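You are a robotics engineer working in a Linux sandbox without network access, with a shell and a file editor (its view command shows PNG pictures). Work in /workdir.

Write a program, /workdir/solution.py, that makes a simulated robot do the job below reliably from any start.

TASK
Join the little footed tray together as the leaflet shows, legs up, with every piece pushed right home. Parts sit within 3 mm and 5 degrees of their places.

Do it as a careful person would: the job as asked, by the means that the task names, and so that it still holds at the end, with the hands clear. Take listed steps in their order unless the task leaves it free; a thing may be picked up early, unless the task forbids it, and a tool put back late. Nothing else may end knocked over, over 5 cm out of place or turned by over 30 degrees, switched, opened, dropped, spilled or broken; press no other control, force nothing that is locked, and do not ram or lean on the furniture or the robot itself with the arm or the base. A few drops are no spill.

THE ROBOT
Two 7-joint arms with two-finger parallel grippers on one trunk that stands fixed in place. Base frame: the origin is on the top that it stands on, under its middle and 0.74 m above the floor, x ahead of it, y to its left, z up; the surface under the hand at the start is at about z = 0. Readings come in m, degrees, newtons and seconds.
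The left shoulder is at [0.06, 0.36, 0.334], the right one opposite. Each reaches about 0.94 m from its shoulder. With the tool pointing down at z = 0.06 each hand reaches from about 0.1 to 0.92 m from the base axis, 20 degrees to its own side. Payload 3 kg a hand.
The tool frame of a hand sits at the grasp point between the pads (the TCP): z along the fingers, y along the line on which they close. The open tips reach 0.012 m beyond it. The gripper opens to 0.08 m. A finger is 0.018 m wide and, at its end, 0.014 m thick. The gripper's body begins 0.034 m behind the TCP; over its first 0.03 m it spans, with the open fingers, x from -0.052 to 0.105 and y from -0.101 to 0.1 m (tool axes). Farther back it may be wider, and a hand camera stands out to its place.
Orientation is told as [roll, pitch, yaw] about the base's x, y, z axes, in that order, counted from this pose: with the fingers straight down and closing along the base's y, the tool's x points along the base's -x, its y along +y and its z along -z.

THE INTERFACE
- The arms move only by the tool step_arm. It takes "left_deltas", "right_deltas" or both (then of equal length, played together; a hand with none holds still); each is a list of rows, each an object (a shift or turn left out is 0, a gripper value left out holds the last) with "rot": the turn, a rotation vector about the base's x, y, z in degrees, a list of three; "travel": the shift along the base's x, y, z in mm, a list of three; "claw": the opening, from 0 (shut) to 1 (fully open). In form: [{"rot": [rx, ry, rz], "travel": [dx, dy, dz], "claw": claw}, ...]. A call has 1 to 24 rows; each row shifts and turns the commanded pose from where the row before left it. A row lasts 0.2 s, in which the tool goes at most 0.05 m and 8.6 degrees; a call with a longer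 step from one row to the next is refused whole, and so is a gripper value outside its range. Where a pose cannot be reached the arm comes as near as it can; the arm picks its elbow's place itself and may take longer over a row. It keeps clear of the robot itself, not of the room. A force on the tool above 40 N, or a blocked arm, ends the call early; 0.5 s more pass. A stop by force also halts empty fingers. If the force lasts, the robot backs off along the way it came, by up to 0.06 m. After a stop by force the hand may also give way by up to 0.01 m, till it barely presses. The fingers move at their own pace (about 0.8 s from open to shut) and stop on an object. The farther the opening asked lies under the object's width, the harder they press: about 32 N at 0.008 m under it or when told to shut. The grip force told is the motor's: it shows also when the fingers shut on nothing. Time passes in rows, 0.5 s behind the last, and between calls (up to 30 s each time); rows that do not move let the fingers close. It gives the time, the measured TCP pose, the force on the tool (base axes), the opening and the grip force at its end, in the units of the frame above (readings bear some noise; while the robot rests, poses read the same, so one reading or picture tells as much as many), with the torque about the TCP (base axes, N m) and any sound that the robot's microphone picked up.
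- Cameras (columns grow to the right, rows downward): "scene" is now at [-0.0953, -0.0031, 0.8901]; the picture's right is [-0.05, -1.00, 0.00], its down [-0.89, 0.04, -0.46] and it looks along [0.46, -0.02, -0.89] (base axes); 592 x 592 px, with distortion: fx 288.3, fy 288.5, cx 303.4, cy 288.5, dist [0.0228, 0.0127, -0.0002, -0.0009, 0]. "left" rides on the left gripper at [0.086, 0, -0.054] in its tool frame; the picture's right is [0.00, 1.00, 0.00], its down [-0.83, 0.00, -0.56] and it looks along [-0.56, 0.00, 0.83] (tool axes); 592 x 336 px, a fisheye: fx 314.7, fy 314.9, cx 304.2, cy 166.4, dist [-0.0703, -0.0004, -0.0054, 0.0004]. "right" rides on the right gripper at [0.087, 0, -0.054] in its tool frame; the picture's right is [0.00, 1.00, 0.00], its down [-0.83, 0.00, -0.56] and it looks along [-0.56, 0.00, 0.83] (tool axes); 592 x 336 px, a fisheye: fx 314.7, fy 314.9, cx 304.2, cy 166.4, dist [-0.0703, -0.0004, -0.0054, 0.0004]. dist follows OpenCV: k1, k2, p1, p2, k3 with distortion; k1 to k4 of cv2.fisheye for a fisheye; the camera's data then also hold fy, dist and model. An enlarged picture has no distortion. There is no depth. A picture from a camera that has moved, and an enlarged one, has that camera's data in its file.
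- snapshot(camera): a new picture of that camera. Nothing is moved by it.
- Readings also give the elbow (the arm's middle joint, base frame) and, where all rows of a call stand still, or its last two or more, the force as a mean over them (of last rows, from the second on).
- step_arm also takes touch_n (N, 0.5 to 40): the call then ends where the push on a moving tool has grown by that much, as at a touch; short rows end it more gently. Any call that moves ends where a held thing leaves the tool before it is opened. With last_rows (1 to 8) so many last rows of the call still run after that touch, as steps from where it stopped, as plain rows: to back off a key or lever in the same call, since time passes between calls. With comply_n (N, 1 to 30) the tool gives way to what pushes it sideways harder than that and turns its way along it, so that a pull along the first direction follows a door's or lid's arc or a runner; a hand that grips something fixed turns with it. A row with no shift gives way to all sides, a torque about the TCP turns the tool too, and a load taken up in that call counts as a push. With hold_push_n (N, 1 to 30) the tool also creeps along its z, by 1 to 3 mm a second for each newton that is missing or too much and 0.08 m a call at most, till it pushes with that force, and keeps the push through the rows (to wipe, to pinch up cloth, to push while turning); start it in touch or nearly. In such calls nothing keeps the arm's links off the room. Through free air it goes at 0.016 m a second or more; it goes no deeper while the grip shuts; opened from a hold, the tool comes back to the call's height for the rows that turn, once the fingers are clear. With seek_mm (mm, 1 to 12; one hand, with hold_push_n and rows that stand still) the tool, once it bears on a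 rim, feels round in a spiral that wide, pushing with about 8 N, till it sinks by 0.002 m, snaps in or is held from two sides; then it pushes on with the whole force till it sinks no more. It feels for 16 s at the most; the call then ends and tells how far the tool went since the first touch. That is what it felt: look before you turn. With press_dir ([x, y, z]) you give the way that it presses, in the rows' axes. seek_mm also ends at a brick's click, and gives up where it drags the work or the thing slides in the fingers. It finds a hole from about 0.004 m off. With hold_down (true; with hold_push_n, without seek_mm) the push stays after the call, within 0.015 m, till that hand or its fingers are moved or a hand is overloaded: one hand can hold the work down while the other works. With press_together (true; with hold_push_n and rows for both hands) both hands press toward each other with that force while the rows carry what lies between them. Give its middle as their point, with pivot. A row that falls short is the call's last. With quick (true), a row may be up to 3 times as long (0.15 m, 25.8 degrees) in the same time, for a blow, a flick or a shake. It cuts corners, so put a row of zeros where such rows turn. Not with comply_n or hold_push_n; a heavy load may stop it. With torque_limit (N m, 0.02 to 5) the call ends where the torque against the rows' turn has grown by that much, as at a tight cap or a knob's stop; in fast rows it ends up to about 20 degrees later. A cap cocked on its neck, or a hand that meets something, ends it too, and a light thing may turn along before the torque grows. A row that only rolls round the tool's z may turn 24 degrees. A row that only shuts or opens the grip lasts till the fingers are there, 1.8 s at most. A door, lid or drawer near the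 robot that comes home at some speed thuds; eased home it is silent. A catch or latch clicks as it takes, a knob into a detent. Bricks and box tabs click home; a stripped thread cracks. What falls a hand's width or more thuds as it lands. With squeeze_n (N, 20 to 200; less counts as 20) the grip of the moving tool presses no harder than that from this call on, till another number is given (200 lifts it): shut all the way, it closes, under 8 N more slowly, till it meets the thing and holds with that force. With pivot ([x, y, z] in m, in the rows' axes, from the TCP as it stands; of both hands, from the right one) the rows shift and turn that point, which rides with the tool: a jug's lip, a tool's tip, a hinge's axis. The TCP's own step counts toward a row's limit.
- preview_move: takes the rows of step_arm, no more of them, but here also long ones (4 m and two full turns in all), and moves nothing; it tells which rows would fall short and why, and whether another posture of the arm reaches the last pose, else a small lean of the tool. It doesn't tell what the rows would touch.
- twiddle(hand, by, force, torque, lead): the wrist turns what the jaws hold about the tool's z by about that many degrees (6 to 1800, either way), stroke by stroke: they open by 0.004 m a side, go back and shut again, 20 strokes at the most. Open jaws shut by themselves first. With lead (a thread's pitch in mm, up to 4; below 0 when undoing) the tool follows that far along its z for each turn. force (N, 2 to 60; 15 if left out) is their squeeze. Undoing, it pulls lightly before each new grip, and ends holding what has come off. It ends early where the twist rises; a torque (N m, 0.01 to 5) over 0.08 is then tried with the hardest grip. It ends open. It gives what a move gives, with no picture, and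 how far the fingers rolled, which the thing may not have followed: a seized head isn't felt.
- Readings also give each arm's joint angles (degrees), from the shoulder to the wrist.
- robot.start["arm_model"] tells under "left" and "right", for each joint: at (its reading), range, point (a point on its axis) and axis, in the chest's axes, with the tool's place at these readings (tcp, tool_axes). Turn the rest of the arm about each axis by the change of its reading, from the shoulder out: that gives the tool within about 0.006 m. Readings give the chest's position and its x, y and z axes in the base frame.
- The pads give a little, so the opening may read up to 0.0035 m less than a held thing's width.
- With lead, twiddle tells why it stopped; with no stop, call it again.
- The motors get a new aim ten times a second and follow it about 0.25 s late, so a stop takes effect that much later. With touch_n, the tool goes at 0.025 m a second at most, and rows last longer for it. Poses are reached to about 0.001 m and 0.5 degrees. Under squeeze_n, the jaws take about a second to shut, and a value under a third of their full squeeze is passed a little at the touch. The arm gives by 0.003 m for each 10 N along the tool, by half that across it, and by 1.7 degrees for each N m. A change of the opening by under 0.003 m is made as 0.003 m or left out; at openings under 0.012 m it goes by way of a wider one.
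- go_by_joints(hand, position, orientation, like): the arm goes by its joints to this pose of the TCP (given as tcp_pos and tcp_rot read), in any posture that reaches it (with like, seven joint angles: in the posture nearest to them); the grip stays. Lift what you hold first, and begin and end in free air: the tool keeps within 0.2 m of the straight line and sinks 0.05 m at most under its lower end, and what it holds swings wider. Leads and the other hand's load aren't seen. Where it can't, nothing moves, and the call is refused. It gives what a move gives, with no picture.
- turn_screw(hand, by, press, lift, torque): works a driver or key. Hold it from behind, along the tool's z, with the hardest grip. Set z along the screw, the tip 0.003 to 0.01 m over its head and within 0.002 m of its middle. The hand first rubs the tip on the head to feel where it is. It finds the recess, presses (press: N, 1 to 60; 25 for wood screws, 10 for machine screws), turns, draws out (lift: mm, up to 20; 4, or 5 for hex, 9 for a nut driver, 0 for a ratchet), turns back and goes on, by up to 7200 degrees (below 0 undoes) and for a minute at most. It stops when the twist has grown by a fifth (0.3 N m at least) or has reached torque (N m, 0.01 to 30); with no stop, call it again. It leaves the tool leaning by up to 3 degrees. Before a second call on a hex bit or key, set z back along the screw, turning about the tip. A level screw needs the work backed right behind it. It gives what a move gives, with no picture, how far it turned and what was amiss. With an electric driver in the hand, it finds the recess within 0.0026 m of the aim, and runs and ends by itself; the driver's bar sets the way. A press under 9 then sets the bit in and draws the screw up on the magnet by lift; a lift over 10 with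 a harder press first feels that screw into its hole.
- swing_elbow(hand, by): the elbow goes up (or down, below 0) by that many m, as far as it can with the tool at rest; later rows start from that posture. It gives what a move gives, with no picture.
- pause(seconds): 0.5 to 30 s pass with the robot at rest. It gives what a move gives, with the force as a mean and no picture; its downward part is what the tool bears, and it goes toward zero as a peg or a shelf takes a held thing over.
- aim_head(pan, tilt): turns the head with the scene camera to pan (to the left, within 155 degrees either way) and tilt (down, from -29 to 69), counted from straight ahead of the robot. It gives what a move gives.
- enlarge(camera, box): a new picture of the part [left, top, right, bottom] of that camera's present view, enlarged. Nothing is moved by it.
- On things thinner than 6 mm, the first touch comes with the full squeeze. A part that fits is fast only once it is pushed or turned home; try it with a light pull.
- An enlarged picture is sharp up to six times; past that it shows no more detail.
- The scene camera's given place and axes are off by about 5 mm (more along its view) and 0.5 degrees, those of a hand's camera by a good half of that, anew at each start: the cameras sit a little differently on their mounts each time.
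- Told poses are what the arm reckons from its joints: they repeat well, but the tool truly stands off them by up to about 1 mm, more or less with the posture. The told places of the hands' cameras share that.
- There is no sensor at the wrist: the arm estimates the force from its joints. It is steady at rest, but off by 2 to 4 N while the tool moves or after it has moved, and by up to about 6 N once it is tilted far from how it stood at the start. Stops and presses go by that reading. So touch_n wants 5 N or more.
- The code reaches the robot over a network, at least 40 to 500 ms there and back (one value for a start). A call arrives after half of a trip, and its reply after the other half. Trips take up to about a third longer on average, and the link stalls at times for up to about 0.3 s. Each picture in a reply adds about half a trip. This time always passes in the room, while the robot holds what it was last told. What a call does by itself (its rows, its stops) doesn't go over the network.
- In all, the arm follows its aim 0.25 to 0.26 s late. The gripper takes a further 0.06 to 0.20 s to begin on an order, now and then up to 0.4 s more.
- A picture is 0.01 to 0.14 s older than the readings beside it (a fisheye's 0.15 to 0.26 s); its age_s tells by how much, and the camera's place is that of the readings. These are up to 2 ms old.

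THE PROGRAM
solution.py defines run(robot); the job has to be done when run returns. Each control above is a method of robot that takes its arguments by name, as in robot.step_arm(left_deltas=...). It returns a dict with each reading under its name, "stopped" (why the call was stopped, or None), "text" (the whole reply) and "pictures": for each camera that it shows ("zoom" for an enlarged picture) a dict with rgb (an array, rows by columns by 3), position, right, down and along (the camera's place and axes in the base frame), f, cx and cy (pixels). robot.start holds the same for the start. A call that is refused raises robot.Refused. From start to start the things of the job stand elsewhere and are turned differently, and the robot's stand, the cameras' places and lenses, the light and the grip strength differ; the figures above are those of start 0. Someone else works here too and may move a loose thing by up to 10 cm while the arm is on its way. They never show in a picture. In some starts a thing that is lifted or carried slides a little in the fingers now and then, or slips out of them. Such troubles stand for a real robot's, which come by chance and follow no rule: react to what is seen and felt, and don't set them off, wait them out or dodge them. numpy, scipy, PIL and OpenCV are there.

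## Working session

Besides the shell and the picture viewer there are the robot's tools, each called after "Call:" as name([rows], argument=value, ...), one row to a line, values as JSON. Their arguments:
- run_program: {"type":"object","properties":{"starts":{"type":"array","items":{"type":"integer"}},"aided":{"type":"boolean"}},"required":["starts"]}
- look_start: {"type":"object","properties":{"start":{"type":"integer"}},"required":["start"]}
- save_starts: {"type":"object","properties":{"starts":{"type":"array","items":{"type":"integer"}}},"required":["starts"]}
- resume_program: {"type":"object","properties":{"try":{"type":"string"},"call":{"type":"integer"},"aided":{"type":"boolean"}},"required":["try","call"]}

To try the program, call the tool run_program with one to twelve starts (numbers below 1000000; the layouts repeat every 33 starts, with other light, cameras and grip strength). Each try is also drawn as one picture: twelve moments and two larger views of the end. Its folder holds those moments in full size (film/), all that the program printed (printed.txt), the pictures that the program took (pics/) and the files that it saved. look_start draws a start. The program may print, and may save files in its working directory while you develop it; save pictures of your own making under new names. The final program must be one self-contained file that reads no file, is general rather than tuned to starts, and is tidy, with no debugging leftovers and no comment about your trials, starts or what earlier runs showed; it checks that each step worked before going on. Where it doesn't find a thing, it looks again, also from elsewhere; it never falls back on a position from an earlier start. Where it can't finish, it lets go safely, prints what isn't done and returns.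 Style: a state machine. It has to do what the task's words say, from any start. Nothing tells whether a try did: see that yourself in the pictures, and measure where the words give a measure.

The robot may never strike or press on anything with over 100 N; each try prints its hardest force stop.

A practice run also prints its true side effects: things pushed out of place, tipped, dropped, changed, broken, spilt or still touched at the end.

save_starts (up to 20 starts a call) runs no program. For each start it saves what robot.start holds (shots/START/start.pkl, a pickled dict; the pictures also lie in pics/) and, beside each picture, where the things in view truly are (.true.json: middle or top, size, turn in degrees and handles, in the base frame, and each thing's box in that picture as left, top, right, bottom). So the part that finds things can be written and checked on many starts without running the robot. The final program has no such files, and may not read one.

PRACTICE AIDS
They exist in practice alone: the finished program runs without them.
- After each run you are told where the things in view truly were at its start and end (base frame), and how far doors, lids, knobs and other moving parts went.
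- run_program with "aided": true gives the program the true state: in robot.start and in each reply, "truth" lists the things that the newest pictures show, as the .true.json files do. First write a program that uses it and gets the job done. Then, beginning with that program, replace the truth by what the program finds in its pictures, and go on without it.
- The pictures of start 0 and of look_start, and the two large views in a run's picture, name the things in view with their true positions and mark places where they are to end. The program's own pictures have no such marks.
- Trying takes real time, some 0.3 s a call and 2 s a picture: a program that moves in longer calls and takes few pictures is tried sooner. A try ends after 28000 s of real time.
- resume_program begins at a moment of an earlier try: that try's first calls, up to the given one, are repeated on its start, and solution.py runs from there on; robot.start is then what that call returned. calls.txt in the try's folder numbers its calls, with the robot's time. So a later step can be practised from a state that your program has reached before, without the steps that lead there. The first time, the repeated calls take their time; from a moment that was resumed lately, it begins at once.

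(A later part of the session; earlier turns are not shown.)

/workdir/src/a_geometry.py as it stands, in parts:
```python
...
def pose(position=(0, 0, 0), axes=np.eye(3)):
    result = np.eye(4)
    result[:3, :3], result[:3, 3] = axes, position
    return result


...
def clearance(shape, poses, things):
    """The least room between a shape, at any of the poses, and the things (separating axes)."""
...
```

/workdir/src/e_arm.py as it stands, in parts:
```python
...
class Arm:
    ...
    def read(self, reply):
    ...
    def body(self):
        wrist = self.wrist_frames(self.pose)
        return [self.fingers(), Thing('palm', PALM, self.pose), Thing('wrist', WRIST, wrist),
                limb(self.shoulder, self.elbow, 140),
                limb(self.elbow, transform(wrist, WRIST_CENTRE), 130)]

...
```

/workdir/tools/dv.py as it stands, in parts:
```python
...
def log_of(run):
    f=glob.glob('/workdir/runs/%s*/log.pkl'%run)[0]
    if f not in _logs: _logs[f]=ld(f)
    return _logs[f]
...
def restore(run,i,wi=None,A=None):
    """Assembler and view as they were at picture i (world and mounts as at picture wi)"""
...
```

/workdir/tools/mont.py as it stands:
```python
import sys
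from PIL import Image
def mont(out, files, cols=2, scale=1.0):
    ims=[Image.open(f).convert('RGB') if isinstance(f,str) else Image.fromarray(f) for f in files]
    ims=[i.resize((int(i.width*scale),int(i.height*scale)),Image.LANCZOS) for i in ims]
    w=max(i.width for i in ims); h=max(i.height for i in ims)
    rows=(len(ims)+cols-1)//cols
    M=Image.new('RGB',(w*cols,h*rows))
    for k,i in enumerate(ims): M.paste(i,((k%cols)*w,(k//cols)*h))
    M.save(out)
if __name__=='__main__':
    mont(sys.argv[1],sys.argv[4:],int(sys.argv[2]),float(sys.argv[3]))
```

Call:
run_program(starts=[0])

```text
start 0: the program ran to its end; ended at 700 s after 372 calls; force stops 0; side effects: none; picture: runs/015_start0/film.png
truly, at the start (base frame, m): footed tray panel middle [0.533, -0.062, 0.01], turned 89.0 degrees; square leg middle [0.578, -0.252, 0.07], turned 91.0 degrees; square leg middle [0.549, 0.153, 0.07], turned 84.0 degrees; square leg middle [0.582, -0.452, 0.07], turned 91.0 degrees; square leg middle [0.572, 0.352, 0.07], turned 84.0 degrees; long apron middle [0.633, -0.352, 0.028], turned 91.0 degrees; short apron middle [0.69, -0.351, 0.028], turned 91.0 degrees; long stretcher middle [0.523, -0.353, 0.022], turned 91.0 degrees; foot runner middle [0.41, -0.354, 0.007], turned -96.0 degrees; long apron middle [0.613, 0.247, 0.028], turned 84.0 degrees; short apron middle [0.67, 0.241, 0.028], turned 84.0 degrees; long stretcher middle [0.504, 0.259, 0.022], turned 84.0 degrees; foot runner middle [0.415, 0.306, 0.014], turned 78.0 degrees; second footed tray board middle [0.559, 0.253, 0.009], turned 84.0 degrees; first footed tray board middle [0.578, -0.352, 0.009], turned 91.0 degrees; footed tray leaflet middle [0.192, 0.046,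 0.133], turned 95.0 degrees
truly, at the end (base frame, m): footed tray panel middle [0.533, -0.062, 0.01], turned 89.0 degrees; square leg middle [0.461, -0.163, 0.072], turned 89.0 degrees; square leg middle [0.466, 0.043, 0.072], turned 178.0 degrees; square leg middle [0.601, -0.166, 0.072], turned -91.0 degrees; square leg middle [0.605, 0.039, 0.072], turned 88.0 degrees; long apron middle [0.603, -0.064, 0.032], turned 89.0 degrees; short apron middle [0.536, 0.041, 0.032], turned -2.0 degrees; long stretcher middle [0.603, -0.063, 0.081], turned 89.0 degrees; foot runner middle [0.531, -0.164, 0.127], turned -1.0 degrees; long apron middle [0.463, -0.06, 0.032], turned 89.0 degrees; short apron middle [0.531, -0.165, 0.032], turned 179.0 degrees; long stretcher middle [0.463, -0.06, 0.081], turned 89.0 degrees; foot runner middle [0.535, 0.041, 0.127], turned 178.0 degrees
The tray is joined.
```

View /workdir/runs/015_start0/film.png

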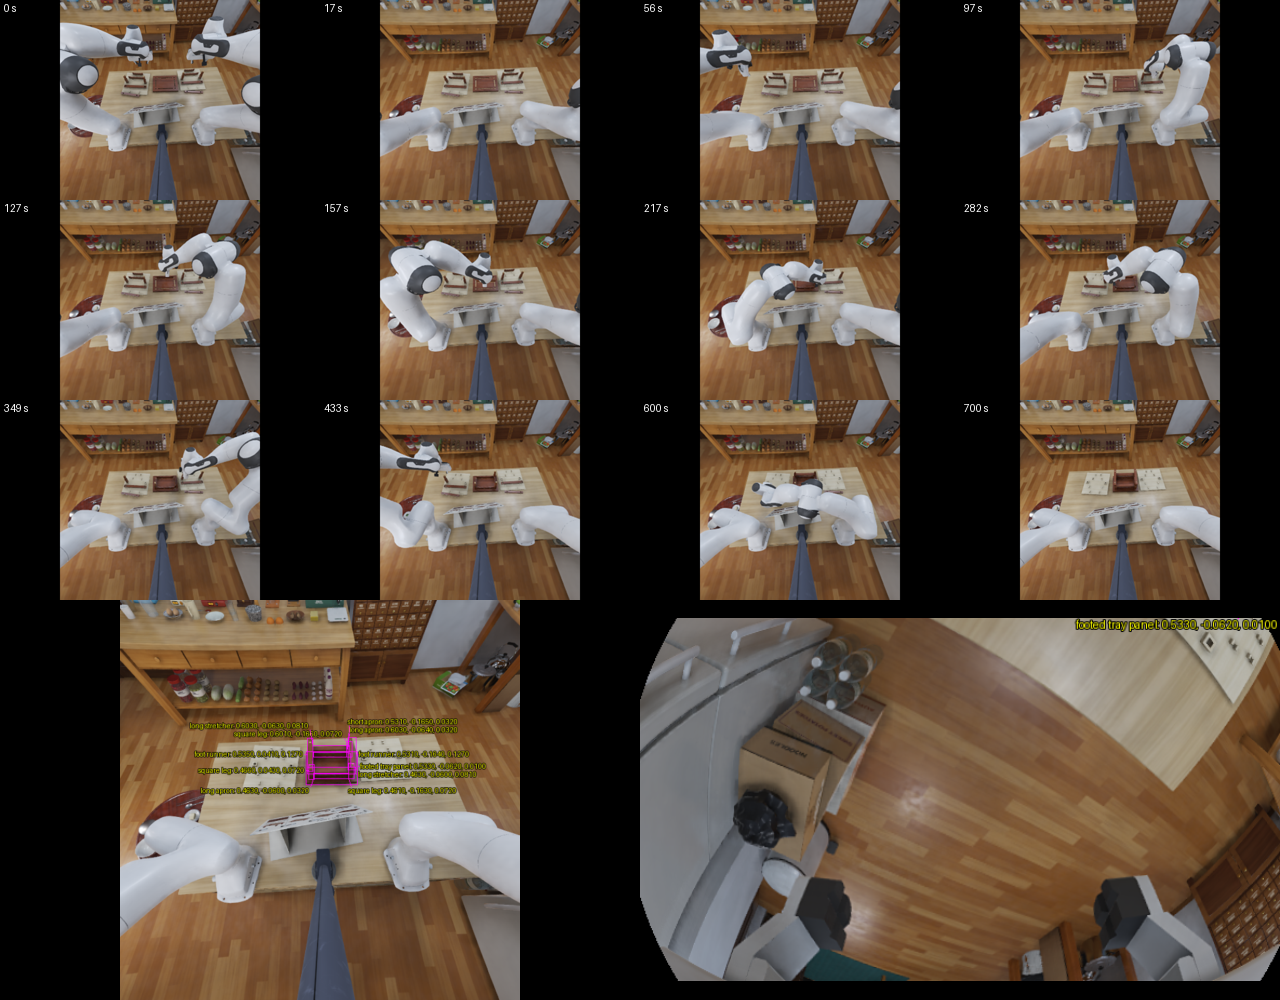

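```bash
cd /workdir; sed -n '/^\[choose/,$p' runs/015_start0/log.txt | grep -v -E '^\[(choose|grasp|carry|insert|release)' | cut -c1-150 | head -150
```

```text
[approach] t=83 cpu=15 right long apron cost 0.00 open 28 place 0
   pic 8 right
   track long apron q 0.60 [ 0.2 -0.4  0.3  0.  -0.1  0. ] sd 0.8
   track long apron q 0.60 [ 0.1 -0.5  0.6 -0.4  0.   0. ] sd 3.0
    r [ 634.3 -365.7  155.7] [ 0.1 -0.1 90.7] F[-1.6 -1.7 -0.3] gap 27.6 
    r [ 634.2 -366.1   32.8] [ 0.1 -0.1 90.7] F[-1.1 -0.7  0.5] gap 27.6 
    r [ 634.3 -366.1   33.1] [ 0.1 -0.1 90.8] F[-1.  -0.9  0.8] gap 8.0 
    r [ 634.3 -365.9   53.9] [ 0.1 -0.1 90.7] F[ 0.  -1.1 -2.3] gap 8.0 
[line_up] t=105 cpu=16 
   pic 9 right
   track panel q 0.86 [ 0.7 -0.1  0.8 -0.1 -0.  -0. ] sd 0.8
   track panel q 0.87 [ 0.9 -0.1  1.1 -0.2 -0.1 -0. ] sd 5.0
   pic 10 scene
   track long apron q 0.74 [-0.5 -0.3 -1.   0.1  0.3  0. ] sd 0.6
   track long apron q 0.75 [-0.4 -0.3 -1.3  0.2  0.5 -0. ] sd 5.0
    r [603.2 -78.1 155.7] [ 0.1  0.1 89. ] F[ 0.5 -1.9 -1.1] gap 8.0 
    r [603.2 -78.5  47.3] [ 0.1  0.  89. ] F[-0.5 -1.5 -0.3] gap 8.0 
    r [603.2 -78.5  47.2] [ 0.1  0.1 89. ] F[-0.5 -1.6 -0.2] gap 8.0 
    r [603.4 -78.6  37. ] [ 0.  -0.2 88.7] F[-0.6 -1.5  5.2] gap 8.0 
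   height left 0.5
    r [603.6 -78.5  36.9] [-0.  -0.3 88.7] F[-3.5 -3.2 11.9] gap 8.0 
    r [603.5 -78.9  70.1] [ 0.1 -0.3 88.7] F[-0.5 -3.9 -2.6] gap 22.0 
   pic 11 right
   track panel q 0.86 [-0.2 -0.1  0.9 -0.1 -0.  -0. ] sd 0.8
   track panel q 0.86 [-0.2 -0.1  1.  -0.2 -0.1  0. ] sd 5.0
   pic 12 scene
   track long apron q 0.74 [ 0.1 -0.3  0.4 -0.3 -0.1 -0. ] sd 0.8
   track long apron q 0.74 [ 0.1 -0.4  0.4 -0.8 -0.1  0. ] sd 3.0
   misfit long apron xy 0.7 z 0.2..0.5
Joined a long apron.
[approach] t=135 cpu=16 left long apron cost 0.00 open 28 place 1
   pic 13 left
   track long apron q 0.73 [ 0.   0.2  0.3  0.  -0.1 -0.1] sd 0.8
   track long apron q 0.74 [ 0.1  0.2  2.2 -0.1 -1.5 -0.1] sd 3.0
    l [613.9 260.5 154.5] [  0.1   0.  -96.2] F[ 0.   1.5 -0.4] gap 27.6 
    l [614.9 260.9  32.2] [  0.1   0.  -96.2] F[-0.4  1.5 -0.2] gap 27.6 
    l [614.8 260.8  32.5] [  0.1   0.  -96.2] F[-0.5  1.4 -0.1] gap 8.0 
    l [614.4 260.   52.7] [  0.1   0.  -96.2] F[ 1.   1.2 -0.2] gap 8.0 
[line_up] t=157 cpu=17 
   pic 14 left
   track panel q 0.72 [ 0.   0.8  0.9  0.1  0.1 -0. ] sd 0.8
   track panel q 0.74 [-0.1  0.9  1.1  0.1  0.2 -0. ] sd 5.0
   pic 15 scene
   track long apron q 0.56 [-0.4  0.2 -1.2 -0.1  0.3 -0. ] sd 0.6
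   track long apron q 0.58 [-0.3  0.1 -1.9 -0.2  0.6 -0. ] sd 5.0
    l [464.  -45.5 155.4] [ -0.1   0.1 -91.1] F[-0.8  0.4  0.8] gap 8.0 
    l [464.4 -45.8  47.1] [ -0.1   0.  -91.1] F[-0.4  0.4  1.7] gap 8.0 
    l [464.3 -45.7  47.2] [ -0.1   0.1 -91.1] F[-0.5  0.4  1.6] gap 8.0 
    l [463.6 -45.6  47.1] [ -0.1  -0.2 -91.4] F[-0.1  0.9  0.7] gap 8.0 
    l [463.8 -45.9  36.6] [  0.   -0.1 -91.4] F[-1.6  2.8  4.8] gap 8.0 
   height left 1.1
    l [464.  -46.1  36.6] [  0.   -0.2 -91.3] F[-4.9  5.8 12.8] gap 8.0 
    l [463.9 -46.1  70. ] [ -0.1  -0.2 -91.4] F[-1.2  0.5 -0.3] gap 22.0 
   pic 16 left
   track panel q 0.76 [-0.5 -0.   1.2  0.  -0.1 -0. ] sd 0.8
   track panel q 0.76 [-0.6 -0.1  1.1  0.  -0.3  0. ] sd 5.0
   pic 17 scene
   track long apron q 0.63 [ 0.5  0.7  0.8  0.  -0.4 -0. ] sd 0.8
   track long apron q 0.64 [ 0.7  1.   1.3  1.2 -0.8 -0. ] sd 3.0
   misfit long apron xy 0.7 z -0.0..1.4
Joined a long apron.
[approach] t=180 cpu=18 left short apron cost 0.00 open 28 place 1
   pic 18 left
   track short apron q 0.68 [-0.4  0.1  0.1  0.  -0.4  0.1] sd 0.8
   track short apron q 0.69 [-0.2  0.1  0.6  0.1 -0.9  0.1] sd 3.0
    l [669.7 241.3 154.8] [  0.    0.5 -96.4] F[1.  1.2 1.5] gap 28.3 
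    l [669.7 242.9  31.4] [  0.    0.5 -96.4] F[0.1 1.4 0.9] gap 28.3 
    l [669.7 242.9  31.6] [  0.    0.5 -96.4] F[0.6 1.5 0.7] gap 8.0 
    l [670.  242.7  51.3] [ -0.1   0.5 -96.4] F[ 0.8  0.2 -0.7] gap 8.0 
[line_up] t=202 cpu=18 
   pic 19 left
   track panel q 0.74 [-0.3 -0.5  0.6 -0.2  0.1  0. ] sd 0.8
   track panel q 0.74 [-0.4 -0.5  0.8 -0.3  0.2  0. ] sd 5.0
   pic 20 scene
   track short apron q 0.73 [-0.5  0.  -0.2  0.1 -0.2 -0. ] sd 0.6
   track short apron q 0.74 [-0.2 -0.  -1.3  0.  -0.7  0. ] sd 5.0
    l [ 527.7 -164.9  154.3] [ 0.1  0.6 -1.1] F[-0.4  2.9 -0.9] gap 8.0 
    l [ 527.8 -164.4   46.3] [ 0.1  0.6 -1.1] F[-1.8  1.5  0.3] gap 8.0 
    l [ 527.7 -164.4   46.5] [ 0.1  0.6 -1.1] F[-1.7  1.5  0.2] gap 8.0 
    l [ 527.5 -165.3   47.5] [ 0.1  0.6 -1.6] F[-1.2  1.1 -0.3] gap 8.0 
    l [ 527.4 -165.5   35.7] [ 0.   0.5 -1.4] F[-0.3  2.   2. ] gap 8.0 
   height left -0.2
    l [ 527.7 -165.6   35.7] [ 0.   0.3 -1.4] F[-3.1  4.8  7.5] gap 8.0 
    l [ 528.  -165.6   69.9] [ 0.   0.4 -1.4] F[-0.2  0.8 -0.9] gap 22.0 
   pic 21 left
   track panel q 0.71 [ 0.   0.2  0.9 -0.1  0.1 -0.2] sd 0.8
   track panel q 0.71 [-0.2  0.1  1.2 -0.2  0.3 -0.2] sd 5.0
   pic 22 scene
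   track short apron q 0.63 [ 0.2  0.3  0.  -0.2  0.  -0.2] sd 0.8
   track short apron q 0.68 [-0.3  0.2  1.2 -0.5  1.4 -0.2] sd 3.0
   misfit short apron xy 0.5 z -0.3..-0.2
Joined a short apron.
[approach] t=235 cpu=19 right short apron cost 0.30 open 28 place 1
   pic 23 right
   track short apron q 0.81 [ 0.7 -0.6 -0.1 -0.2  0.4 -0.1] sd 0.8
   track short apron q 0.81 [ 0.6 -0.8 -0.  -0.9  0.6 -0.2] sd 3.0
    r [ 691.8 -385.2  155.4] [ 0.2  0.4 90.9] F[ 0.6 -2.  -2. ] gap 28.1 
    r [ 691.6 -386.5   31.1] [ 0.2  0.4 90.9] F[-1.1 -1.2  0.2] gap 28.1 
    r [ 691.6 -386.4   32.2] [ 0.2  0.4 90.9] F[ 0.5 -1.7  0.4] gap 8.0 
    r [ 691.4 -386.2   52.1] [ 0.2  0.4 90.9] F[ 0.4 -1.7 -3.5] gap 8.0 
[line_up] t=259 cpu=19 
   pic 24 right
   track panel q 0.65 [ 0.5 -0.5  0.6  0.   0.   0.1] sd 0.8
   track panel q 0.65 [ 0.4 -0.4  0.7  0.1  0.1  0.1] sd 5.0
   pic 25 scene
   track short apron q 0.67 [-0.5 -0.3 -0.8 -0.1  0.1 -0.1] sd 0.6
   track short apron q 0.65 [ 3.9 -0.3 -5.7  0.2  3.6 -0.1] sd 5.0
    r [500.   42.4 155.4] [-0.3  0.  -1.7] F[-0.3 -1.7 -1.7] gap 8.0 
    r [499.8  41.8  47.8] [-0.3  0.  -1.7] F[ 0.5  0.4 -0.8] gap 8.0 
    r [499.7  41.9  47.8] [-0.3  0.  -1.7] F[ 0.4  0.4 -0.8] gap 8.0 
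    r [499.7  41.9  47.8] [-0.3  0.  -1.7] F[ 0.5  0.3 -0.8] gap 8.0 
    r [499.7  42.2  36.1] [-0.3  0.  -1.7] F[-0.7 -2.5  0.9] gap 8.0 stopped in row 7 (right hand): the force on the tool changed by as much as was as
   height left 0.7
    r [499.8  42.2  36.1] [-0.3  0.2 -1.6] F[-2.6 -4.8  7.8] gap 8.0 
    r [500.1  42.7  71.4] [-0.3  0.  -1.7] F[-0.3 -1.8 -2.2] gap 22.0 
   pic 26 right
   track panel q 0.71 [ 0.1 -0.   1.  -0.   0.2  0. ] sd 0.8
   track panel q 0.73 [-0.1  0.   1.2  0.   0.3  0. ] sd 5.0
   pic 27 scene
   track short apron q 0.70 [ 0.3  0.3  0.  -0.1  0.  -0.4] sd 0.8
   track short apron q 0.60 [-5.8  0.2  4.7 -0.5  0.9 -0.2] sd 3.0
   misfit short apron xy 0.7 z -0.3..-0.2
Joined a short apron.
[approach] t=292 cpu=20 left leg cost 0.00 open 36 place 3
   pic 28 left
   track leg q 0.71 [ 0.4  0.2  0.1 -0.1  0.1 -0. ] sd 0.8
   track leg q 0.71 [ 1.5  0.2 -0.1 -0.6  0.7 -0. ] sd 3.0
    l [548.7 153.1 174.3] [  0.1   0.1 -95.5] F[-0.4  0.9  0.3] gap 36.2 
    l [548.5 153.6 103.7] [  0.1   0.1 -95.5] F[0.4 1.7 1.5] gap 36.2 
    l [548.6 153.4 103.6] [  0.1  -0.2 -95.8] F[-0.9  1.3  1.6] gap 15.9 
    l [549.2 153.6 123.9] [  0.1  -0.2 -95.8] F[-0.5 -0.1 -0.4] gap 15.9 
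[line_up] t=312 cpu=20 
   pic 29 left
   track panel q 0.65 [-0.4 -0.2  0.6 -0.  -0.   0. ] sd 0.8
   track panel q 0.65 [-0.5 -0.2  0.6 -0.  -0.   0. ] sd 5.0
   pic 30 scene
   track leg q 0.62 [-0.5 -0.1 -0.1  0.4 -0.2  0. ] sd 0.6
   track leg q 0.62 [-0.5 -0.1 -0.1  0.4 -0.4  0.1] sd 5.0
    l [462.6  45.  154.6] [ 0.5 -0.1 -1.5] F[-0.6  1.6 -1.4] gap 15.9 
    l [462.8  44.9 118.2] [ 0.5 -0.1 -1.5] F[0.  1.2 0.2] gap 15.9 
    l [465.   42.2 117.8] [ 0.5 -0.1 -1.5] F[-0.4  1.  -0.6] gap 15.9 
    l [465.1  42.3 105.8] [ 0.5 -0.1 -1.5] F[-1.4  1.4  1.9] gap 15.9 
   height left -1.4
    l [465.4  42.1 105.8] [ 0.5 -0.  -1.5] F[-3.2  3.6 10.3] gap 15.9 
    l [465.5  42.  140.7] [ 0.5 -0.1 -1.5] F[-0.9  2.3 -1.9] gap 30.0 
   pic 31 left
   track panel q 0.67 [-0.4 -0.1  0.4 -0.1  0.  -0. ] sd 0.8
   track panel q 0.66 [-0.4 -0.1  0.4 -0.1  0.  -0. ] sd 5.0
   pic 32 scene
   track leg q 0.65 [-0.8 -0.1 -0.3  0.1  0.6 -0.3] sd 0.8
```

```bash
cd /workdir && sed -n '/pic 32 scene/,$p' runs/015_start0/log.txt | grep -v -E '^\[(choose|grasp|carry|insert|release)|^   pic|track panel|sd (5|3).0|^    [lr] .*gap (15.9|36|30)' | cut -c1-130 | tail -100; cat > t9.py <<'E'
exec(open('/workdir/tools/dv.py').read())
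L=log_of(sys.argv[1])
for i,e in enumerate(L['pics']):
    if e['camera']=='scene': continue
    A,v=restore(sys.argv[1],i)
    a=A.rig.arms[e['camera']=='right']
    if not A.bench.leaflet: continue
    b=a.body()
    print(i,a.side[0],e['state'][:6],a.pose[:3,3].round(),'elbow',a.elbow.round(),'clear',[round(clearance(t.shape,t.pose,[A.bench.leaflet])) for t in b[2:]])
E
python t9.py 015
```

```text
[line_up] t=447 cpu=24 
   track leg q 0.73 [-0.1  0.1 -0.5  0.1 -0.3 -0.1] sd 0.6
   height left -1.8
   track leg q 0.68 [-0.7  1.1 -0.3  0.3  0.4  0.4] sd 0.8
   misfit leg xy 1.4 z -0.8..-0.5
Joined a leg.
[approach] t=474 cpu=25 right stretcher cost 0.00 open 47 place 0
   track stretcher q 0.73 [ 0.5 -0.8  0.1  0.  -0.2 -0.1] sd 0.8
    r [ 523.8 -393.7  155.1] [-0.1  0.  91.1] F[-0.5 -1.2 -0.3] gap 46.5 
    r [ 523.5 -393.    22.4] [-0.1  0.  91. ] F[ 0.3 -2.6 -2.8] gap 46.5 
    r [ 523.5 -393.1   22.3] [-0.1  0.  91. ] F[ 0.4 -2.6 -2.8] gap 26.1 
    r [ 523.3 -392.7   42. ] [-0.1  0.  91.1] F[ 0.1 -2.1 -2.3] gap 26.1 
[line_up] t=497 cpu=25 
   track stretcher q 0.72 [ 0.2 -0.2 -0.6 -0.   0.2 -0. ] sd 0.6
    r [ 602.4 -103.8  159.8] [ 0.2  0.2 88.6] F[ 1.1 -1.1 -1.7] gap 26.1 
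    r [ 602.2 -103.8  142.4] [ 0.2  0.2 88.6] F[ 0.4 -0.9  0.1] gap 26.1 
    r [ 602.1 -103.9  142.5] [ 0.2  0.2 88.6] F[ 0.4 -0.9  0. ] gap 26.1 
    r [ 602.1 -103.6   81.5] [ 0.2  0.1 88.6] F[-0.6 -1.9 -1.1] gap 26.1 
   height left -0.5
    r [ 602.5 -103.4   81.1] [ 0.1  0.1 88.7] F[-1.2 -3.3  7.9] gap 26.1 
    r [ 602.7 -103.6  116.7] [ 0.2  0.1 88.6] F[-1.1 -2.2 -3.8] gap 40.1 
   track stretcher q 0.80 [ 0.6 -0.7 -0.6 -0.1  0.1  0. ] sd 0.8
   misfit stretcher xy 0.7 z -1.2..-1.0
Joined a stretcher.
[approach] t=526 cpu=26 left stretcher cost 0.00 open 47 place 1
   track stretcher q 0.72 [-0.7  0.1 -0.1 -0.  -0.1 -0.1] sd 0.8
    l [508.3 298.2 155.3] [  0.2  -0.2 -96.5] F[0.9 1.2 1.5] gap 47.0 
    l [507.7 297.9  22.2] [  0.2  -0.2 -96.5] F[-0.6  0.5  0.8] gap 47.0 
    l [507.7 298.3  22.3] [  0.2   0.3 -96.5] F[0.  2.2 0.2] gap 26.2 
    l [507.8 298.7  42.5] [  0.2   0.3 -96.5] F[ 0.1  0.6 -0.6] gap 26.2 
[line_up] t=548 cpu=26 
   track stretcher q 0.74 [ 0.6  0.2 -0.4  0.  -0.1 -0.2] sd 0.6
    l [463.7 -21.  160.5] [  0.    0.5 -91.9] F[-0.4  0.3 -0.2] gap 26.2 
    l [463.  -20.5 141.3] [  0.    0.5 -91.9] F[-0.8  0.5  0.5] gap 26.2 
    l [463.  -20.5 141.5] [  0.    0.5 -91.9] F[-0.8  0.5  0.5] gap 26.2 
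    l [464.  -20.5 141.3] [  0.    0.5 -91.9] F[-1.   0.6  0.3] gap 26.2 
    l [464.2 -20.9  81.5] [  0.    0.3 -91.8] F[-0.3  0.9  1. ] gap 26.2 
   height left -0.2
    l [464.  -21.   81.3] [  0.    0.3 -91.7] F[-2.   3.3  8.3] gap 26.1 
    l [463.6 -21.  116.2] [  0.    0.3 -91.8] F[-0.2  1.9  0.7] gap 40.1 
   track stretcher q 0.61 [ 0.5 -0.  -0.1 -0.  -0.2 -0. ] sd 0.8
   misfit stretcher xy 0.5 z -1.3..-0.1
Joined a stretcher.
[approach] t=579 cpu=27 right foot runner cost 0.30 open 30 place 1
   track foot runner q 0.82 [-0.8 -1.   0.4  0.  -0.2 -0.1] sd 0.8
    r [368.2 312.  155.2] [-19.    0.   77.3] F[-0.3 -1.7 -0.8] gap 29.6 
    r [411.8 302.2  23.2] [-19.    0.   77.3] F[-0.4 -2.1 -1.2] gap 29.6 
    r [411.8 302.2  23.4] [-19.    0.   77.3] F[-0.3 -1.9 -1.2] gap 21.1 
    r [412.  302.6  43.4] [-19.    0.   77.3] F[ 0.4 -1.5 -1.5] gap 21.1 
[line_up] t=607 cpu=28 
   track foot runner q 0.69 [-0.9  0.1 -0.5  0.  -0.1 -0.3] sd 0.6
    r [541.5  40.9 170.6] [  0.1   2.4 177.9] F[-0.2 -1.4 -1.5] gap 21.1 
    r [541.2  40.8 152.7] [  0.1   2.4 177.9] F[ 1.5 -1.4 -0.6] gap 21.1 
    r [541.1  40.8 152.8] [  0.1   2.4 177.9] F[ 1.4 -1.5 -0.8] gap 21.1 
    r [541.1  40.8 152.7] [  0.1   2.4 177.9] F[ 1.5 -1.4 -0.7] gap 21.1 
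    r [541.4  41.3 137.6] [  0.1   2.2 178. ] F[ 0.1 -1.9  4.4] gap 21.1 
   height left 1.4
    r [541.7  41.5 137.6] [ -0.1   2.3 178.1] F[-3.  -2.4  8. ] gap 21.1 
    r [540.1  41.1 171. ] [ -0.1   2.3 178.1] F[ 1.1 -0.4 -2.8] gap 35.1 
   track foot runner q 0.72 [ 0.4 -1.2  0.8  0.2 -0.2 -0. ] sd 0.8
   misfit foot runner xy 0.8 z 0.1..0.8
Joined a foot runner.
[approach] t=627 cpu=29 right foot runner cost 1.05 open 30 place 0
   track foot runner q 0.84 [-0.5  1.2 -0.1  0.  -0.1 -0. ] sd 0.8
    r [ 403.5 -439.3  155.1] [  0.3 -14.6  84.3] F[ 0.5 -3.4 -0.9] gap 29.7 
    r [ 406.3 -403.1   18. ] [  0.3 -14.5  84.3] F[-2.2  0.2 -0.3] gap 29.6 
    r [ 406.3 -403.2   18. ] [  0.3 -14.5  83.8] F[-2.2 -0.8  0.1] gap 21.1 
    r [ 405.7 -402.8   38.3] [  0.3 -14.5  83.8] F[-0.7 -1.4 -3.1] gap 21.1 
[line_up] t=651 cpu=29 
   track foot runner q 0.78 [ 0.1 -0.2 -0.8  0.  -0.4 -0.1] sd 0.6
    r [ 580.2 -166.   171.7] [  0.  -14.6 178.6] F[-0.5 -1.6  1.2] gap 21.1 
    r [ 580.1 -165.7  153.3] [  0.  -14.1 178.6] F[-0.8 -1.8 -0.5] gap 21.1 
    r [ 579.9 -165.8  153.3] [  0.  -14.1 178.6] F[-0.7 -1.8 -0.6] gap 21.1 
    r [ 579.9 -165.8  153.3] [  0.  -14.1 178.6] F[-0.7 -1.7 -0.6] gap 21.1 
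    r [ 580.5 -165.6  138. ] [  0.1 -14.5 178.6] F[-0.2 -1.7  4. ] gap 21.1 
   height left 0.3
    r [ 581.4 -165.4  138.2] [  0.1 -14.2 178.6] F[-2.  -3.2 11.4] gap 21.1 
    r [ 590.1 -165.5  171. ] [  0.  -14.2 178.6] F[ 1.4 -2.4 -2.9] gap 35.1 
   track foot runner q 0.70 [ 0.   0.9  0.5  0.1 -0.2  0.1] sd 0.8
   misfit foot runner xy 0.3 z -0.1..0.9
Joined a foot runner.
[inspect] t=672 cpu=30 
   track long apron q 0.68 [-0.3 -0.1  0.3 -0.  -0.1  0.1] sd 0.8
   misfit long apron xy 0.3 z 0.1..0.4
   track short apron q 0.79 [-0.2  0.5 -0.3  0.3 -0.1 -0.3] sd 0.8
   misfit short apron xy 0.9 z -0.4..-0.1
   track stretcher q 0.79 [ 0.2 -0.3 -0.9 -0.1 -0.2  0. ] sd 0.8
   misfit stretcher xy 0.4 z -1.3..-0.6
   track foot runner q 0.85 [ 0.1  0.2  0.1  0.1 -0.   0.1] sd 0.8
   misfit foot runner xy 0.4 z 0.1..0.1
   track long apron q 0.59 [ 0.1  0.5 -0.4  0.5 -0.   0. ] sd 0.8
   misfit long apron xy 0.7 z -0.5..-0.4
   track short apron q 0.75 [ 0.3  0.4 -0.1  0.1  0.1  0.1] sd 0.8
   misfit short apron xy 0.7 z -0.2..0.0
   track stretcher q 0.80 [ 0.4 -0.2 -1.1  0.  -0.1  0. ] sd 0.8
   misfit stretcher xy 0.5 z -1.4..-0.8
   track foot runner q 0.82 [ 0.4  0.   0.4 -0.   0.  -0.3] sd 0.8
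   misfit foot runner xy 0.7 z 0.3..0.5
[finish] t=690 cpu=33 
The tray is joined.
2 r survey [ 499. -207.  300.] elbow [  66. -330.  659.] clear [100, 100, 100]
3 r survey [ 463. -482.  300.] elbow [  24. -381.  658.] clear [100, 100, 100]
4 r survey [ 683. -314.  300.] elbow [ 220. -339.  618.] clear [100, 100, 100]
5 l survey [441. 126. 299.] elbow [ 42. 333. 659.] clear [100, 48, 100]
6 l survey [477. 401. 299.] elbow [ 27. 392. 657.] clear [100, 51, 100]
7 l survey [662. 217. 299.] elbow [208. 307. 620.] clear [100, 51, 100]
8 r approa [ 633. -366.  156.] elbow [ 238. -352.  608.] clear [100, 100, 100]
9 r line_u [603. -78. 156.] elbow [ 241. -267.  589.] clear [100, 100, 100]
11 r releas [604. -79. 115.] elbow [ 258. -260.  574.] clear [100, 100, 100]
13 l approa [615. 261. 154.] elbow [227. 314. 611.] clear [100, 49, 100]
14 l line_u [464. -47. 155.] elbow [188. 235. 607.] clear [100, 54, 100]
16 l releas [464. -46. 115.] elbow [204. 221. 593.] clear [95, 53, 100]
18 l approa [670. 243. 155.] elbow [264. 309. 584.] clear [100, 49, 100]
19 l line_u [ 528. -164.  154.] elbow [205. 141. 527.] clear [100, 43, 100]
21 l releas [ 528. -165.  115.] elbow [215. 133. 510.] clear [100, 40, 100]
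23 r approa [ 692. -387.  155.] elbow [ 278. -342.  577.] clear [100, 100, 100]
24 r line_u [500.  42. 155.] elbow [ 175. -199.  594.] clear [100, 100, 100]
26 r releas [501.  43. 116.] elbow [ 189. -185.  578.] clear [100, 100, 100]
28 l approa [548. 153. 174.] elbow [170. 264. 626.] clear [100, 53, 100]
29 l line_u [466.  43. 155.] elbow [129. 222. 622.] clear [100, 57, 100]
31 l releas [465.  42. 186.] elbow [125. 247. 633.] clear [100, 56, 100]
33 r approa [ 578. -253.  174.] elbow [ 220. -459.  601.] clear [100, 100, 100]
34 r line_u [ 459. -164.  156.] elbow [ 173. -396.  638.] clear [91, 100, 100]
36 r releas [ 461. -164.  186.] elbow [ 154. -406.  643.] clear [100, 100, 100]
38 r approa [ 581. -453.  173.] elbow [ 184. -452.  622.] clear [100, 100, 100]
39 r line_u [ 602. -167.  155.] elbow [ 292. -485.  526.] clear [100, 100, 100]
41 r releas [ 602. -165.  184.] elbow [ 284. -484.  537.] clear [100, 100, 100]
43 l approa [572. 352. 172.] elbow [188. 516. 591.] clear [100, 42, 100]
44 l line_u [606.  41. 155.] elbow [328. 392. 517.] clear [100, 39, 100]
46 l releas [606.  38. 184.] elbow [327. 399. 518.] clear [100, 39, 100]
48 r approa [ 523. -394.  155.] elbow [ 152. -483.  623.] clear [100, 100, 100]
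49 r line_u [ 602. -104.  160.] elbow [ 297. -412.  552.] clear [100, 100, 100]
51 r releas [ 603. -104.  162.] elbow [ 308. -436.  532.] clear [100, 100, 100]
53 l approa [508. 299. 155.] elbow [181. 620. 491.] clear [100, 59, 100]
54 l line_u [464. -20. 161.] elbow [338. 420. 494.] clear [100, 38, 100]
56 l releas [464. -21. 161.] elbow [337. 417. 497.] clear [100, 38, 100]
58 r approa [367. 314. 156.] elbow [108. -80. 495.] clear [50, 81, 84]
59 r line_u [539.  42. 171.] elbow [ 212. -227.  590.] clear [100, 100, 100]
61 r releas [539.  42. 216.] elbow [ 200. -241.  604.] clear [100, 100, 100]
63 r approa [ 403. -440.  155.] elbow [  66. -399.  658.] clear [100, 100, 100]
64 r line_u [ 580. -166.  172.] elbow [ 231. -284.  602.] clear [100, 100, 100]
66 r releas [ 601. -166.  214.] elbow [ 227. -287.  605.] clear [100, 100, 100]
68 r inspec [644.   3. 321.] elbow [ 236. -243.  583.] clear [100, 100, 100]
69 r inspec [ 501. -184.  320.] elbow [  83. -370.  660.] clear [100, 100, 100]
70 r inspec [444.  30. 321.] elbow [ 120. -299.  649.] clear [100, 100, 100]
```

```bash
cd /workdir && cp -r src src_v1
```

```text
(no output)
```

Call:
run_program(starts=[1,2,3,4])

```text
start 1: the program ran to its end; ended at 347 s after 211 calls; force stops 0; side effects: sb leg0 is still touched; picture: runs/016_start1/film.png
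truly, at the start (base frame, m): footed tray panel middle [0.614, 0.039, 0.01], turned -102.0 degrees; square leg middle [0.581, -0.165, 0.07], turned 90.0 degrees; square leg middle [0.564, 0.251, 0.07], turned 93.0 degrees; square leg middle [0.582, -0.365, 0.07], turned 90.0 degrees; square leg middle [0.553, 0.451, 0.07], turned 93.0 degrees; long apron middle [0.635, -0.265, 0.028], turned 90.0 degrees; short apron middle [0.692, -0.264, 0.028], turned 90.0 degrees; long stretcher middle [0.525, -0.265, 0.022], turned 90.0 degrees; foot runner middle [0.426, -0.263, 0.013], turned 82.0 degrees; long apron middle [0.611, 0.354, 0.028], turned 93.0 degrees; short apron middle [0.668, 0.357, 0.028], turned 93.0 degrees; long stretcher middle [0.502, 0.348, 0.022], turned 93.0 degrees; foot runner middle [0.435, 0.466, 0.016], turned -75.0 degrees; first footed tray board middle [0.58, -0.265, 0.009], turned 90.0 degrees; second footed tray board middle [0.557, 0.351, 0.009], turned 93.0 degrees
truly, at the end (base frame, m): footed tray panel middle [0.614, 0.039, 0.01], turned -102.0 degrees; square leg middle [0.523, -0.046, 0.09], turned -12.0 degrees; square leg middle [0.564, 0.251, 0.07], turned 93.0 degrees; square leg middle [0.582, -0.365, 0.07], turned 90.0 degrees; square leg middle [0.553, 0.451, 0.07], turned 93.0 degrees; long apron middle [0.546, 0.054, 0.032], turned 78.0 degrees; short apron middle [0.593, -0.061, 0.032], turned -12.0 degrees; long stretcher middle [0.525, -0.265, 0.022], turned 90.0 degrees; foot runner middle [0.426, -0.263, 0.013], turned 82.0 degrees; long apron middle [0.683, 0.025, 0.032], turned 78.0 degrees; short apron middle [0.636, 0.14, 0.032], turned 168.0 degrees; long stretcher middle [0.502, 0.348, 0.022], turned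 93.0 degrees; foot runner middle [0.435, 0.466, 0.016], turned -75.0 degrees; first footed tray board middle [0.58, -0.265, 0.009], turned 90.0 degrees; footed tray leaflet middle [0.259, -0.026, 0.133], turned 87.0 degrees; second footed tray board middle [0.557, 0.351, 0.009], turned 93.0 degrees
Setback: the short apron did not go in.
Setback: the leg did not go in.
Setback: the leg did not go in.
Setback: the leg did not go in.
Setback: the leg did not go in.
Setback: the leg did not go in.
Not joined: 4 x leg, 2 x stretcher, 2 x foot runner

start 2: the program ran to its end; ended at 638 s after 383 calls; force stops 0; side effects: none; picture: runs/016_start2/film.png
truly, at the start (base frame, m): footed tray panel middle [0.531, 0.026, 0.01], turned 7.0 degrees; square leg middle [0.569, -0.151, 0.07], turned 92.0 degrees; square leg middle [0.574, 0.212, 0.07], turned 96.0 degrees; square leg middle [0.577, -0.35, 0.07], turned 92.0 degrees; square leg middle [0.555, 0.411, 0.07], turned 96.0 degrees; long apron middle [0.626, -0.248, 0.028], turned 92.0 degrees; short apron middle [0.683, -0.246, 0.028], turned 92.0 degrees; long stretcher middle [0.516, -0.253, 0.022], turned 92.0 degrees; foot runner middle [0.455, -0.255, 0.023], turned 92.0 degrees; long apron middle [0.617, 0.317, 0.028], turned 96.0 degrees; short apron middle [0.674, 0.322, 0.028], turned 96.0 degrees; long stretcher middle [0.508, 0.306, 0.022], turned 96.0 degrees; foot runner middle [0.411, 0.268, 0.011], turned -85.0 degrees; first footed tray board middle [0.571, -0.251, 0.009], turned 92.0 degrees; second footed tray board middle [0.562, 0.311, 0.009], turned 96.0 degrees; footed tray leaflet middle [0.24, 0.131, 0.133], turned 95.0 degrees
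truly, at the end (base frame, m): footed tray panel middle [0.53, 0.025, 0.01], turned 7.0 degrees; square leg middle [0.641, -0.031, 0.072], turned 97.0 degrees; square leg middle [0.419, 0.081, 0.072], turned 7.0 degrees; square leg middle [0.437, -0.057, 0.072], turned -82.0 degrees; square leg middle [0.624, 0.108, 0.072], turned 8.0 degrees; short apron middle [0.428, 0.012, 0.032], turned 97.0 degrees; long stretcher middle [0.539, -0.044, 0.081], turned -173.0 degrees; foot runner middle [0.428, 0.012, 0.127], turned 97.0 degrees; long apron middle [0.539, -0.044, 0.032], turned -173.0 degrees; short apron middle [0.632, 0.038, 0.032], turned 97.0 degrees; long stretcher middle [0.522, 0.094, 0.081], turned 7.0 degrees; foot runner middle [0.411, 0.268, 0.011], turned -85.0 degrees
Setback: the leg did not go in.
Setback: the leg did not go in.
Setback: the leg did not go in.
Setback: the leg did not go in.
Setback: the leg did not go in.
Setback: no hand can take a foot runner.
Not joined: 1 x foot runner

start 3: the program ran to its end; ended at 607 s after 324 calls; force stops 0; side effects: sb leg2 is still touched; picture: runs/016_start3/film.png
truly, at the start (base frame, m): footed tray panel middle [0.539, -0.009, 0.01], turned 92.0 degrees; square leg middle [0.533, -0.238, 0.07], turned 87.0 degrees; square leg middle [0.509, 0.198, 0.07], turned 92.0 degrees; square leg middle [0.525, -0.438, 0.07], turned 87.0 degrees; square leg middle [0.503, 0.398, 0.07], turned 92.0 degrees; long apron middle [0.582, -0.34, 0.028], turned 87.0 degrees; short apron middle [0.639, -0.342, 0.028], turned 87.0 degrees; long stretcher middle [0.472, -0.335, 0.022], turned 87.0 degrees; foot runner middle [0.405, -0.442, 0.018], turned -79.0 degrees; long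 apron middle [0.559, 0.3, 0.028], turned 92.0 degrees; short apron middle [0.616, 0.301, 0.028], turned 92.0 degrees; long stretcher middle [0.449, 0.297, 0.022], turned 92.0 degrees; foot runner middle [0.388, 0.295, 0.023], turned 92.0 degrees; second footed tray board middle [0.504, 0.298, 0.009], turned 92.0 degrees; first footed tray board middle [0.527, -0.338, 0.009], turned 87.0 degrees; footed tray leaflet middle [0.192, -0.039, 0.133], turned 89.0 degrees
truly, at the end (base frame, m): footed tray panel middle [0.539, -0.009, 0.01], turned 92.0 degrees; square leg middle [0.612, -0.11, 0.072], turned -178.0 degrees; square leg middle [0.465, 0.091, 0.072], turned -88.0 degrees; square leg middle [0.471, -0.115, 0.091], turned 92.0 degrees; square leg middle [0.606, 0.096, 0.072], turned 1.0 degrees; long apron middle [0.609, -0.007, 0.032], turned 92.0 degrees; short apron middle [0.536, 0.094, 0.032], turned -178.0 degrees; long stretcher middle [0.472, -0.335, 0.022], turned 88.0 degrees; foot runner middle [0.405, -0.442, 0.018], turned -79.0 degrees; long apron middle [0.469, -0.012, 0.032], turned 92.0 degrees; short apron middle [0.542, -0.112, 0.032], turned -178.0 degrees; long stretcher middle [0.449, 0.296, 0.022], turned 92.0 degrees; foot runner middle [0.388, 0.295, 0.023], turned 92.0 degrees; first footed tray board middle [0.527, -0.338, 0.009], turned 87.0 degrees; footed tray leaflet middle [0.192, -0.039, 0.133], turned 89.0 degrees; second footed tray board middle [0.503, 0.298, 0.009], turned 92.0 degrees
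Setback: the left arm was stopped: stopped in row 12 (left hand): the held thing left the tool; the commanded pose is now the measured one.
Setback: the long apron did not go in.
Setback: the right arm was stopped: stopped in row 4 (right hand): the held thing left the tool; the commanded pose is now the measured one.
Setback: the leg did not go in.
Setback: the leg did not go in.
Setback: the leg did not go in.
Not joined: 1 x leg, 2 x stretcher, 2 x foot runner

start 4: the program ran to its end; ended at 668 s after 369 calls; force stops 0; side effects: sb runner1 is still touched; picture: runs/016_start4/film.png
truly, at the start (base frame, m): footed tray panel middle [0.536, 0.058, 0.01], turned -174.0 degrees; square leg middle [0.568, -0.12, 0.07], turned 91.0 degrees; square leg middle [0.557, 0.288, 0.07], turned 83.0 degrees; square leg middle [0.573, -0.319, 0.07], turned 91.0 degrees; square leg middle [0.581, 0.487, 0.07], turned 83.0 degrees; long apron middle [0.624, -0.218, 0.028], turned 91.0 degrees; short apron middle [0.681, -0.217, 0.028], turned 91.0 degrees; long stretcher middle [0.514, -0.221, 0.022], turned 91.0 degrees; foot runner middle [0.419, -0.186, 0.016], turned -69.0 degrees; long apron middle [0.621, 0.381, 0.028], turned 83.0 degrees; short apron middle [0.678, 0.375, 0.028], turned 83.0 degrees; long stretcher middle [0.512, 0.395, 0.022], turned 83.0 degrees; foot runner middle [0.436, 0.437, 0.019], turned -97.0 degrees; first footed tray board middle [0.569, -0.22, 0.009], turned 91.0 degrees; footed tray leaflet middle [0.223, 0.078, 0.133], turned 98.0 degrees; second footed tray board middle [0.567, 0.388, 0.009], turned 83.0 degrees
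truly, at the end (base frame, m): footed tray panel middle [0.535, 0.058, 0.01], turned -175.0 degrees; square leg middle [0.645, -0.001, 0.072], turned 96.0 degrees; square leg middle [0.426, 0.118, 0.072], turned -175.0 degrees; square leg middle [0.44, -0.021, 0.072], turned 5.0 degrees; square leg middle [0.631, 0.138, 0.072], turned -175.0 degrees; short apron middle [0.433, 0.049, 0.032], turned 96.0 degrees; long stretcher middle [0.543, -0.011, 0.081], turned -174.0 degrees; foot runner middle [0.433, 0.049, 0.127], turned -85.0 degrees; long apron middle [0.542, -0.011, 0.032], turned -175.0 degrees; short apron middle [0.638, 0.069, 0.032], turned 95.0 degrees; long stretcher middle [0.529, 0.128, 0.081], turned 5.0 degrees; foot runner middle [0.639, 0.069, 0.163], turned -85.0 degrees; first footed tray board middle [0.569, -0.22, 0.009], turned 91.0 degrees; second footed tray board middle [0.567, 0.388, 0.009], turned 83.0 degrees; footed tray leaflet middle [0.197, 0.053, 0.133], turned 105.0 degrees
Setback: the tray is not where it was.
Setback: the tray is not where it was.
Setback: the tray is not where it was.
Setback: the tray is not where it was.
Setback: the tray is not where it was.
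Setback: the tray is not where it was.
Not joined: 1 x foot runner
```

```bash
cd /workdir; f(){ grep -v -E '^\[(choose|grasp|carry|release)|sd (5|3).0' | cut -c1-175; }; echo START1; sed -n '/approach.*leg/,$p' runs/016_start1/log.txt | f | head -48; echo; grep -B14 'short apron did not' runs/016_start1/log.txt | f
```

```text
START1
[approach] t=271 cpu=21 right leg cost 0.00 open 36 place 1
   pic 30 right
   track leg q 0.71 [ 0.4 -0.5 -0.9  0.1 -0.3  0.1] sd 0.8
    r [ 581.6 -164.4  172.9] [ 0.  -0.1 89.6] F[0.7 1.3 1.8] gap 36.2 
    r [ 581.7 -163.3  103.6] [ 0.  -0.1 89.6] F[2.2 0.9 2.6] gap 36.2 
    r [ 581.6 -163.   103.8] [ 0.  -0.1 89.6] F[2.7 0.1 3.2] gap 16.1 
    r [ 581.5 -163.5  124.2] [-0.  -0.1 89.7] F[0.6 0.5 0.4] gap 16.1 
[line_up] t=290 cpu=21 
   pic 31 right
   track panel q 0.50 [ 0.2  0.   1.4  0.  -0.1  0. ] sd 0.8
   pic 32 scene
   track leg q 0.66 [-0.3  0.  -0.1 -0.1 -0.2 -0. ] sd 0.6
[insert] t=292 cpu=21 
    r [521.5 -47.7 154.5] [  0.    0.7 -12.2] F[0.2 0.  2.8] gap 16.1 
    r [521.4 -47.9 118.3] [  0.    0.7 -12.2] F[-0.1 -0.6  3. ] gap 16.1 
    r [524.3 -45.7 118.4] [  0.    0.7 -12.2] F[ 0.3 -0.7  2.5] gap 16.1 
    r [524.3 -45.8 118.4] [  0.    0.7 -12.2] F[ 0.3 -0.8  2.5] gap 16.1 
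    r [524.4 -45.5 114.1] [  0.    0.7 -12.2] F[-0.2 -0.6  2.9] gap 16.1 stopped in row 6 (right hand): the force on the tool changed by as much as was asked; the commanded po
   height left 6.2
    r [524.6 -45.9 124.5] [  0.    0.7 -12.2] F[ 0.3 -0.7  0.4] gap 16.1 
Setback: the leg did not go in.
[recover] t=301 cpu=21 
[line_up] t=303 cpu=21 
   pic 33 right
   track panel q 0.48 [ 0.1 -0.   1.3  0.  -0.1 -0. ] sd 0.8
   pic 34 scene
   track leg q 0.67 [ 0.1 -0.  -0.1 -0.  -0.1 -0.1] sd 0.6
[insert] t=304 cpu=22 
    r [522.1 -48.5 154.9] [  0.    0.7 -12.2] F[-0.1 -0.3  1.3] gap 16.1 
    r [521.8 -48.  118.8] [  0.    0.7 -12.2] F[ 0.7 -1.1  1.9] gap 16.1 
    r [524.7 -46.  118.6] [  0.    0.7 -12.2] F[0.6 0.7 2.5] gap 16.1 
    r [525.2 -45.8 114.1] [ -0.1   1.  -12.1] F[ 0.3 -0.2  3.3] gap 16.1 stopped in row 6 (right hand): the force on the tool changed by as much as was asked; the commanded po
   height left 5.8
    r [524.7 -45.9 125.1] [  0.1   0.4 -12.2] F[-0.6 -0.5  2.4] gap 16.1 
Setback: the leg did not go in.
[recover] t=312 cpu=22 
[line_up] t=314 cpu=22 
   pic 35 right
   track panel q 0.49 [-0.  -0.1  1.3  0.  -0.1  0. ] sd 0.8
   pic 36 scene
   track leg q 0.68 [ 0.2 -0.1 -0.2  0.1  0.1 -0.1] sd 0.6
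[insert] t=315 cpu=22 
    r [521.9 -48.2 155. ] [  0.1   0.5 -12.2] F[ 0.8 -2.3  1.4] gap 16.1 
    r [521.7 -48.1 118.8] [  0.1   0.5 -12.2] F[ 0.7 -0.9  0.4] gap 16.1 
    r [524.7 -46.  118.4] [  0.1   0.5 -12.2] F[ 2.3 -0.2  1.4] gap 16.1 
    r [525.1 -45.6 114.2] [  0.1   0.4 -12.1] F[ 1.  -0.1  3. ] gap 16.1 stopped in row 5 (right hand): the force on the tool changed by as much as was asked; the commanded po
   height left 7.0
    r [524.9 -46.3 123.9] [  0.    0.5 -12.1] F[ 0.1 -0.4  1.9] gap 16.1 

   pic 24 right
   track panel q 0.45 [ 0.3  1.2  1.1  0.1 -0.1 -0.1] sd 0.8
   pic 25 scene
   track short apron q 0.57 [ 0.1 -0.  -0.5  0.   0.1 -0. ] sd 0.6
[insert] t=237 cpu=20 
    r [556.9 -53.  155. ] [  0.1   0.  -11.7] F[0.5 0.6 1.3] gap 7.9 
    r [556.9 -53.2  48.2] [  0.1  -0.1 -11.7] F[ 0.5 -0.5  0.3] gap 7.9 
    r [556.8 -53.3  48.3] [  0.1   0.  -11.7] F[ 0.5 -0.5  0.3] gap 7.9 
    r [556.8 -53.3  48.3] [  0.1   0.  -11.7] F[ 0.6 -0.6  0.3] gap 7.9 
    r [556.6 -52.5  45. ] [  0.    0.  -11.7] F[0.7 0.3 0.6] gap 7.9 stopped in row 4 (right hand): the force on the tool changed by as much as was asked; the commanded pose n
   height left 7.6
    r [556.5 -52.5  53.6] [  0.1   0.  -11.7] F[-0.1  0.5  3.4] gap 7.9 
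Setback: the short apron did not go in.
```

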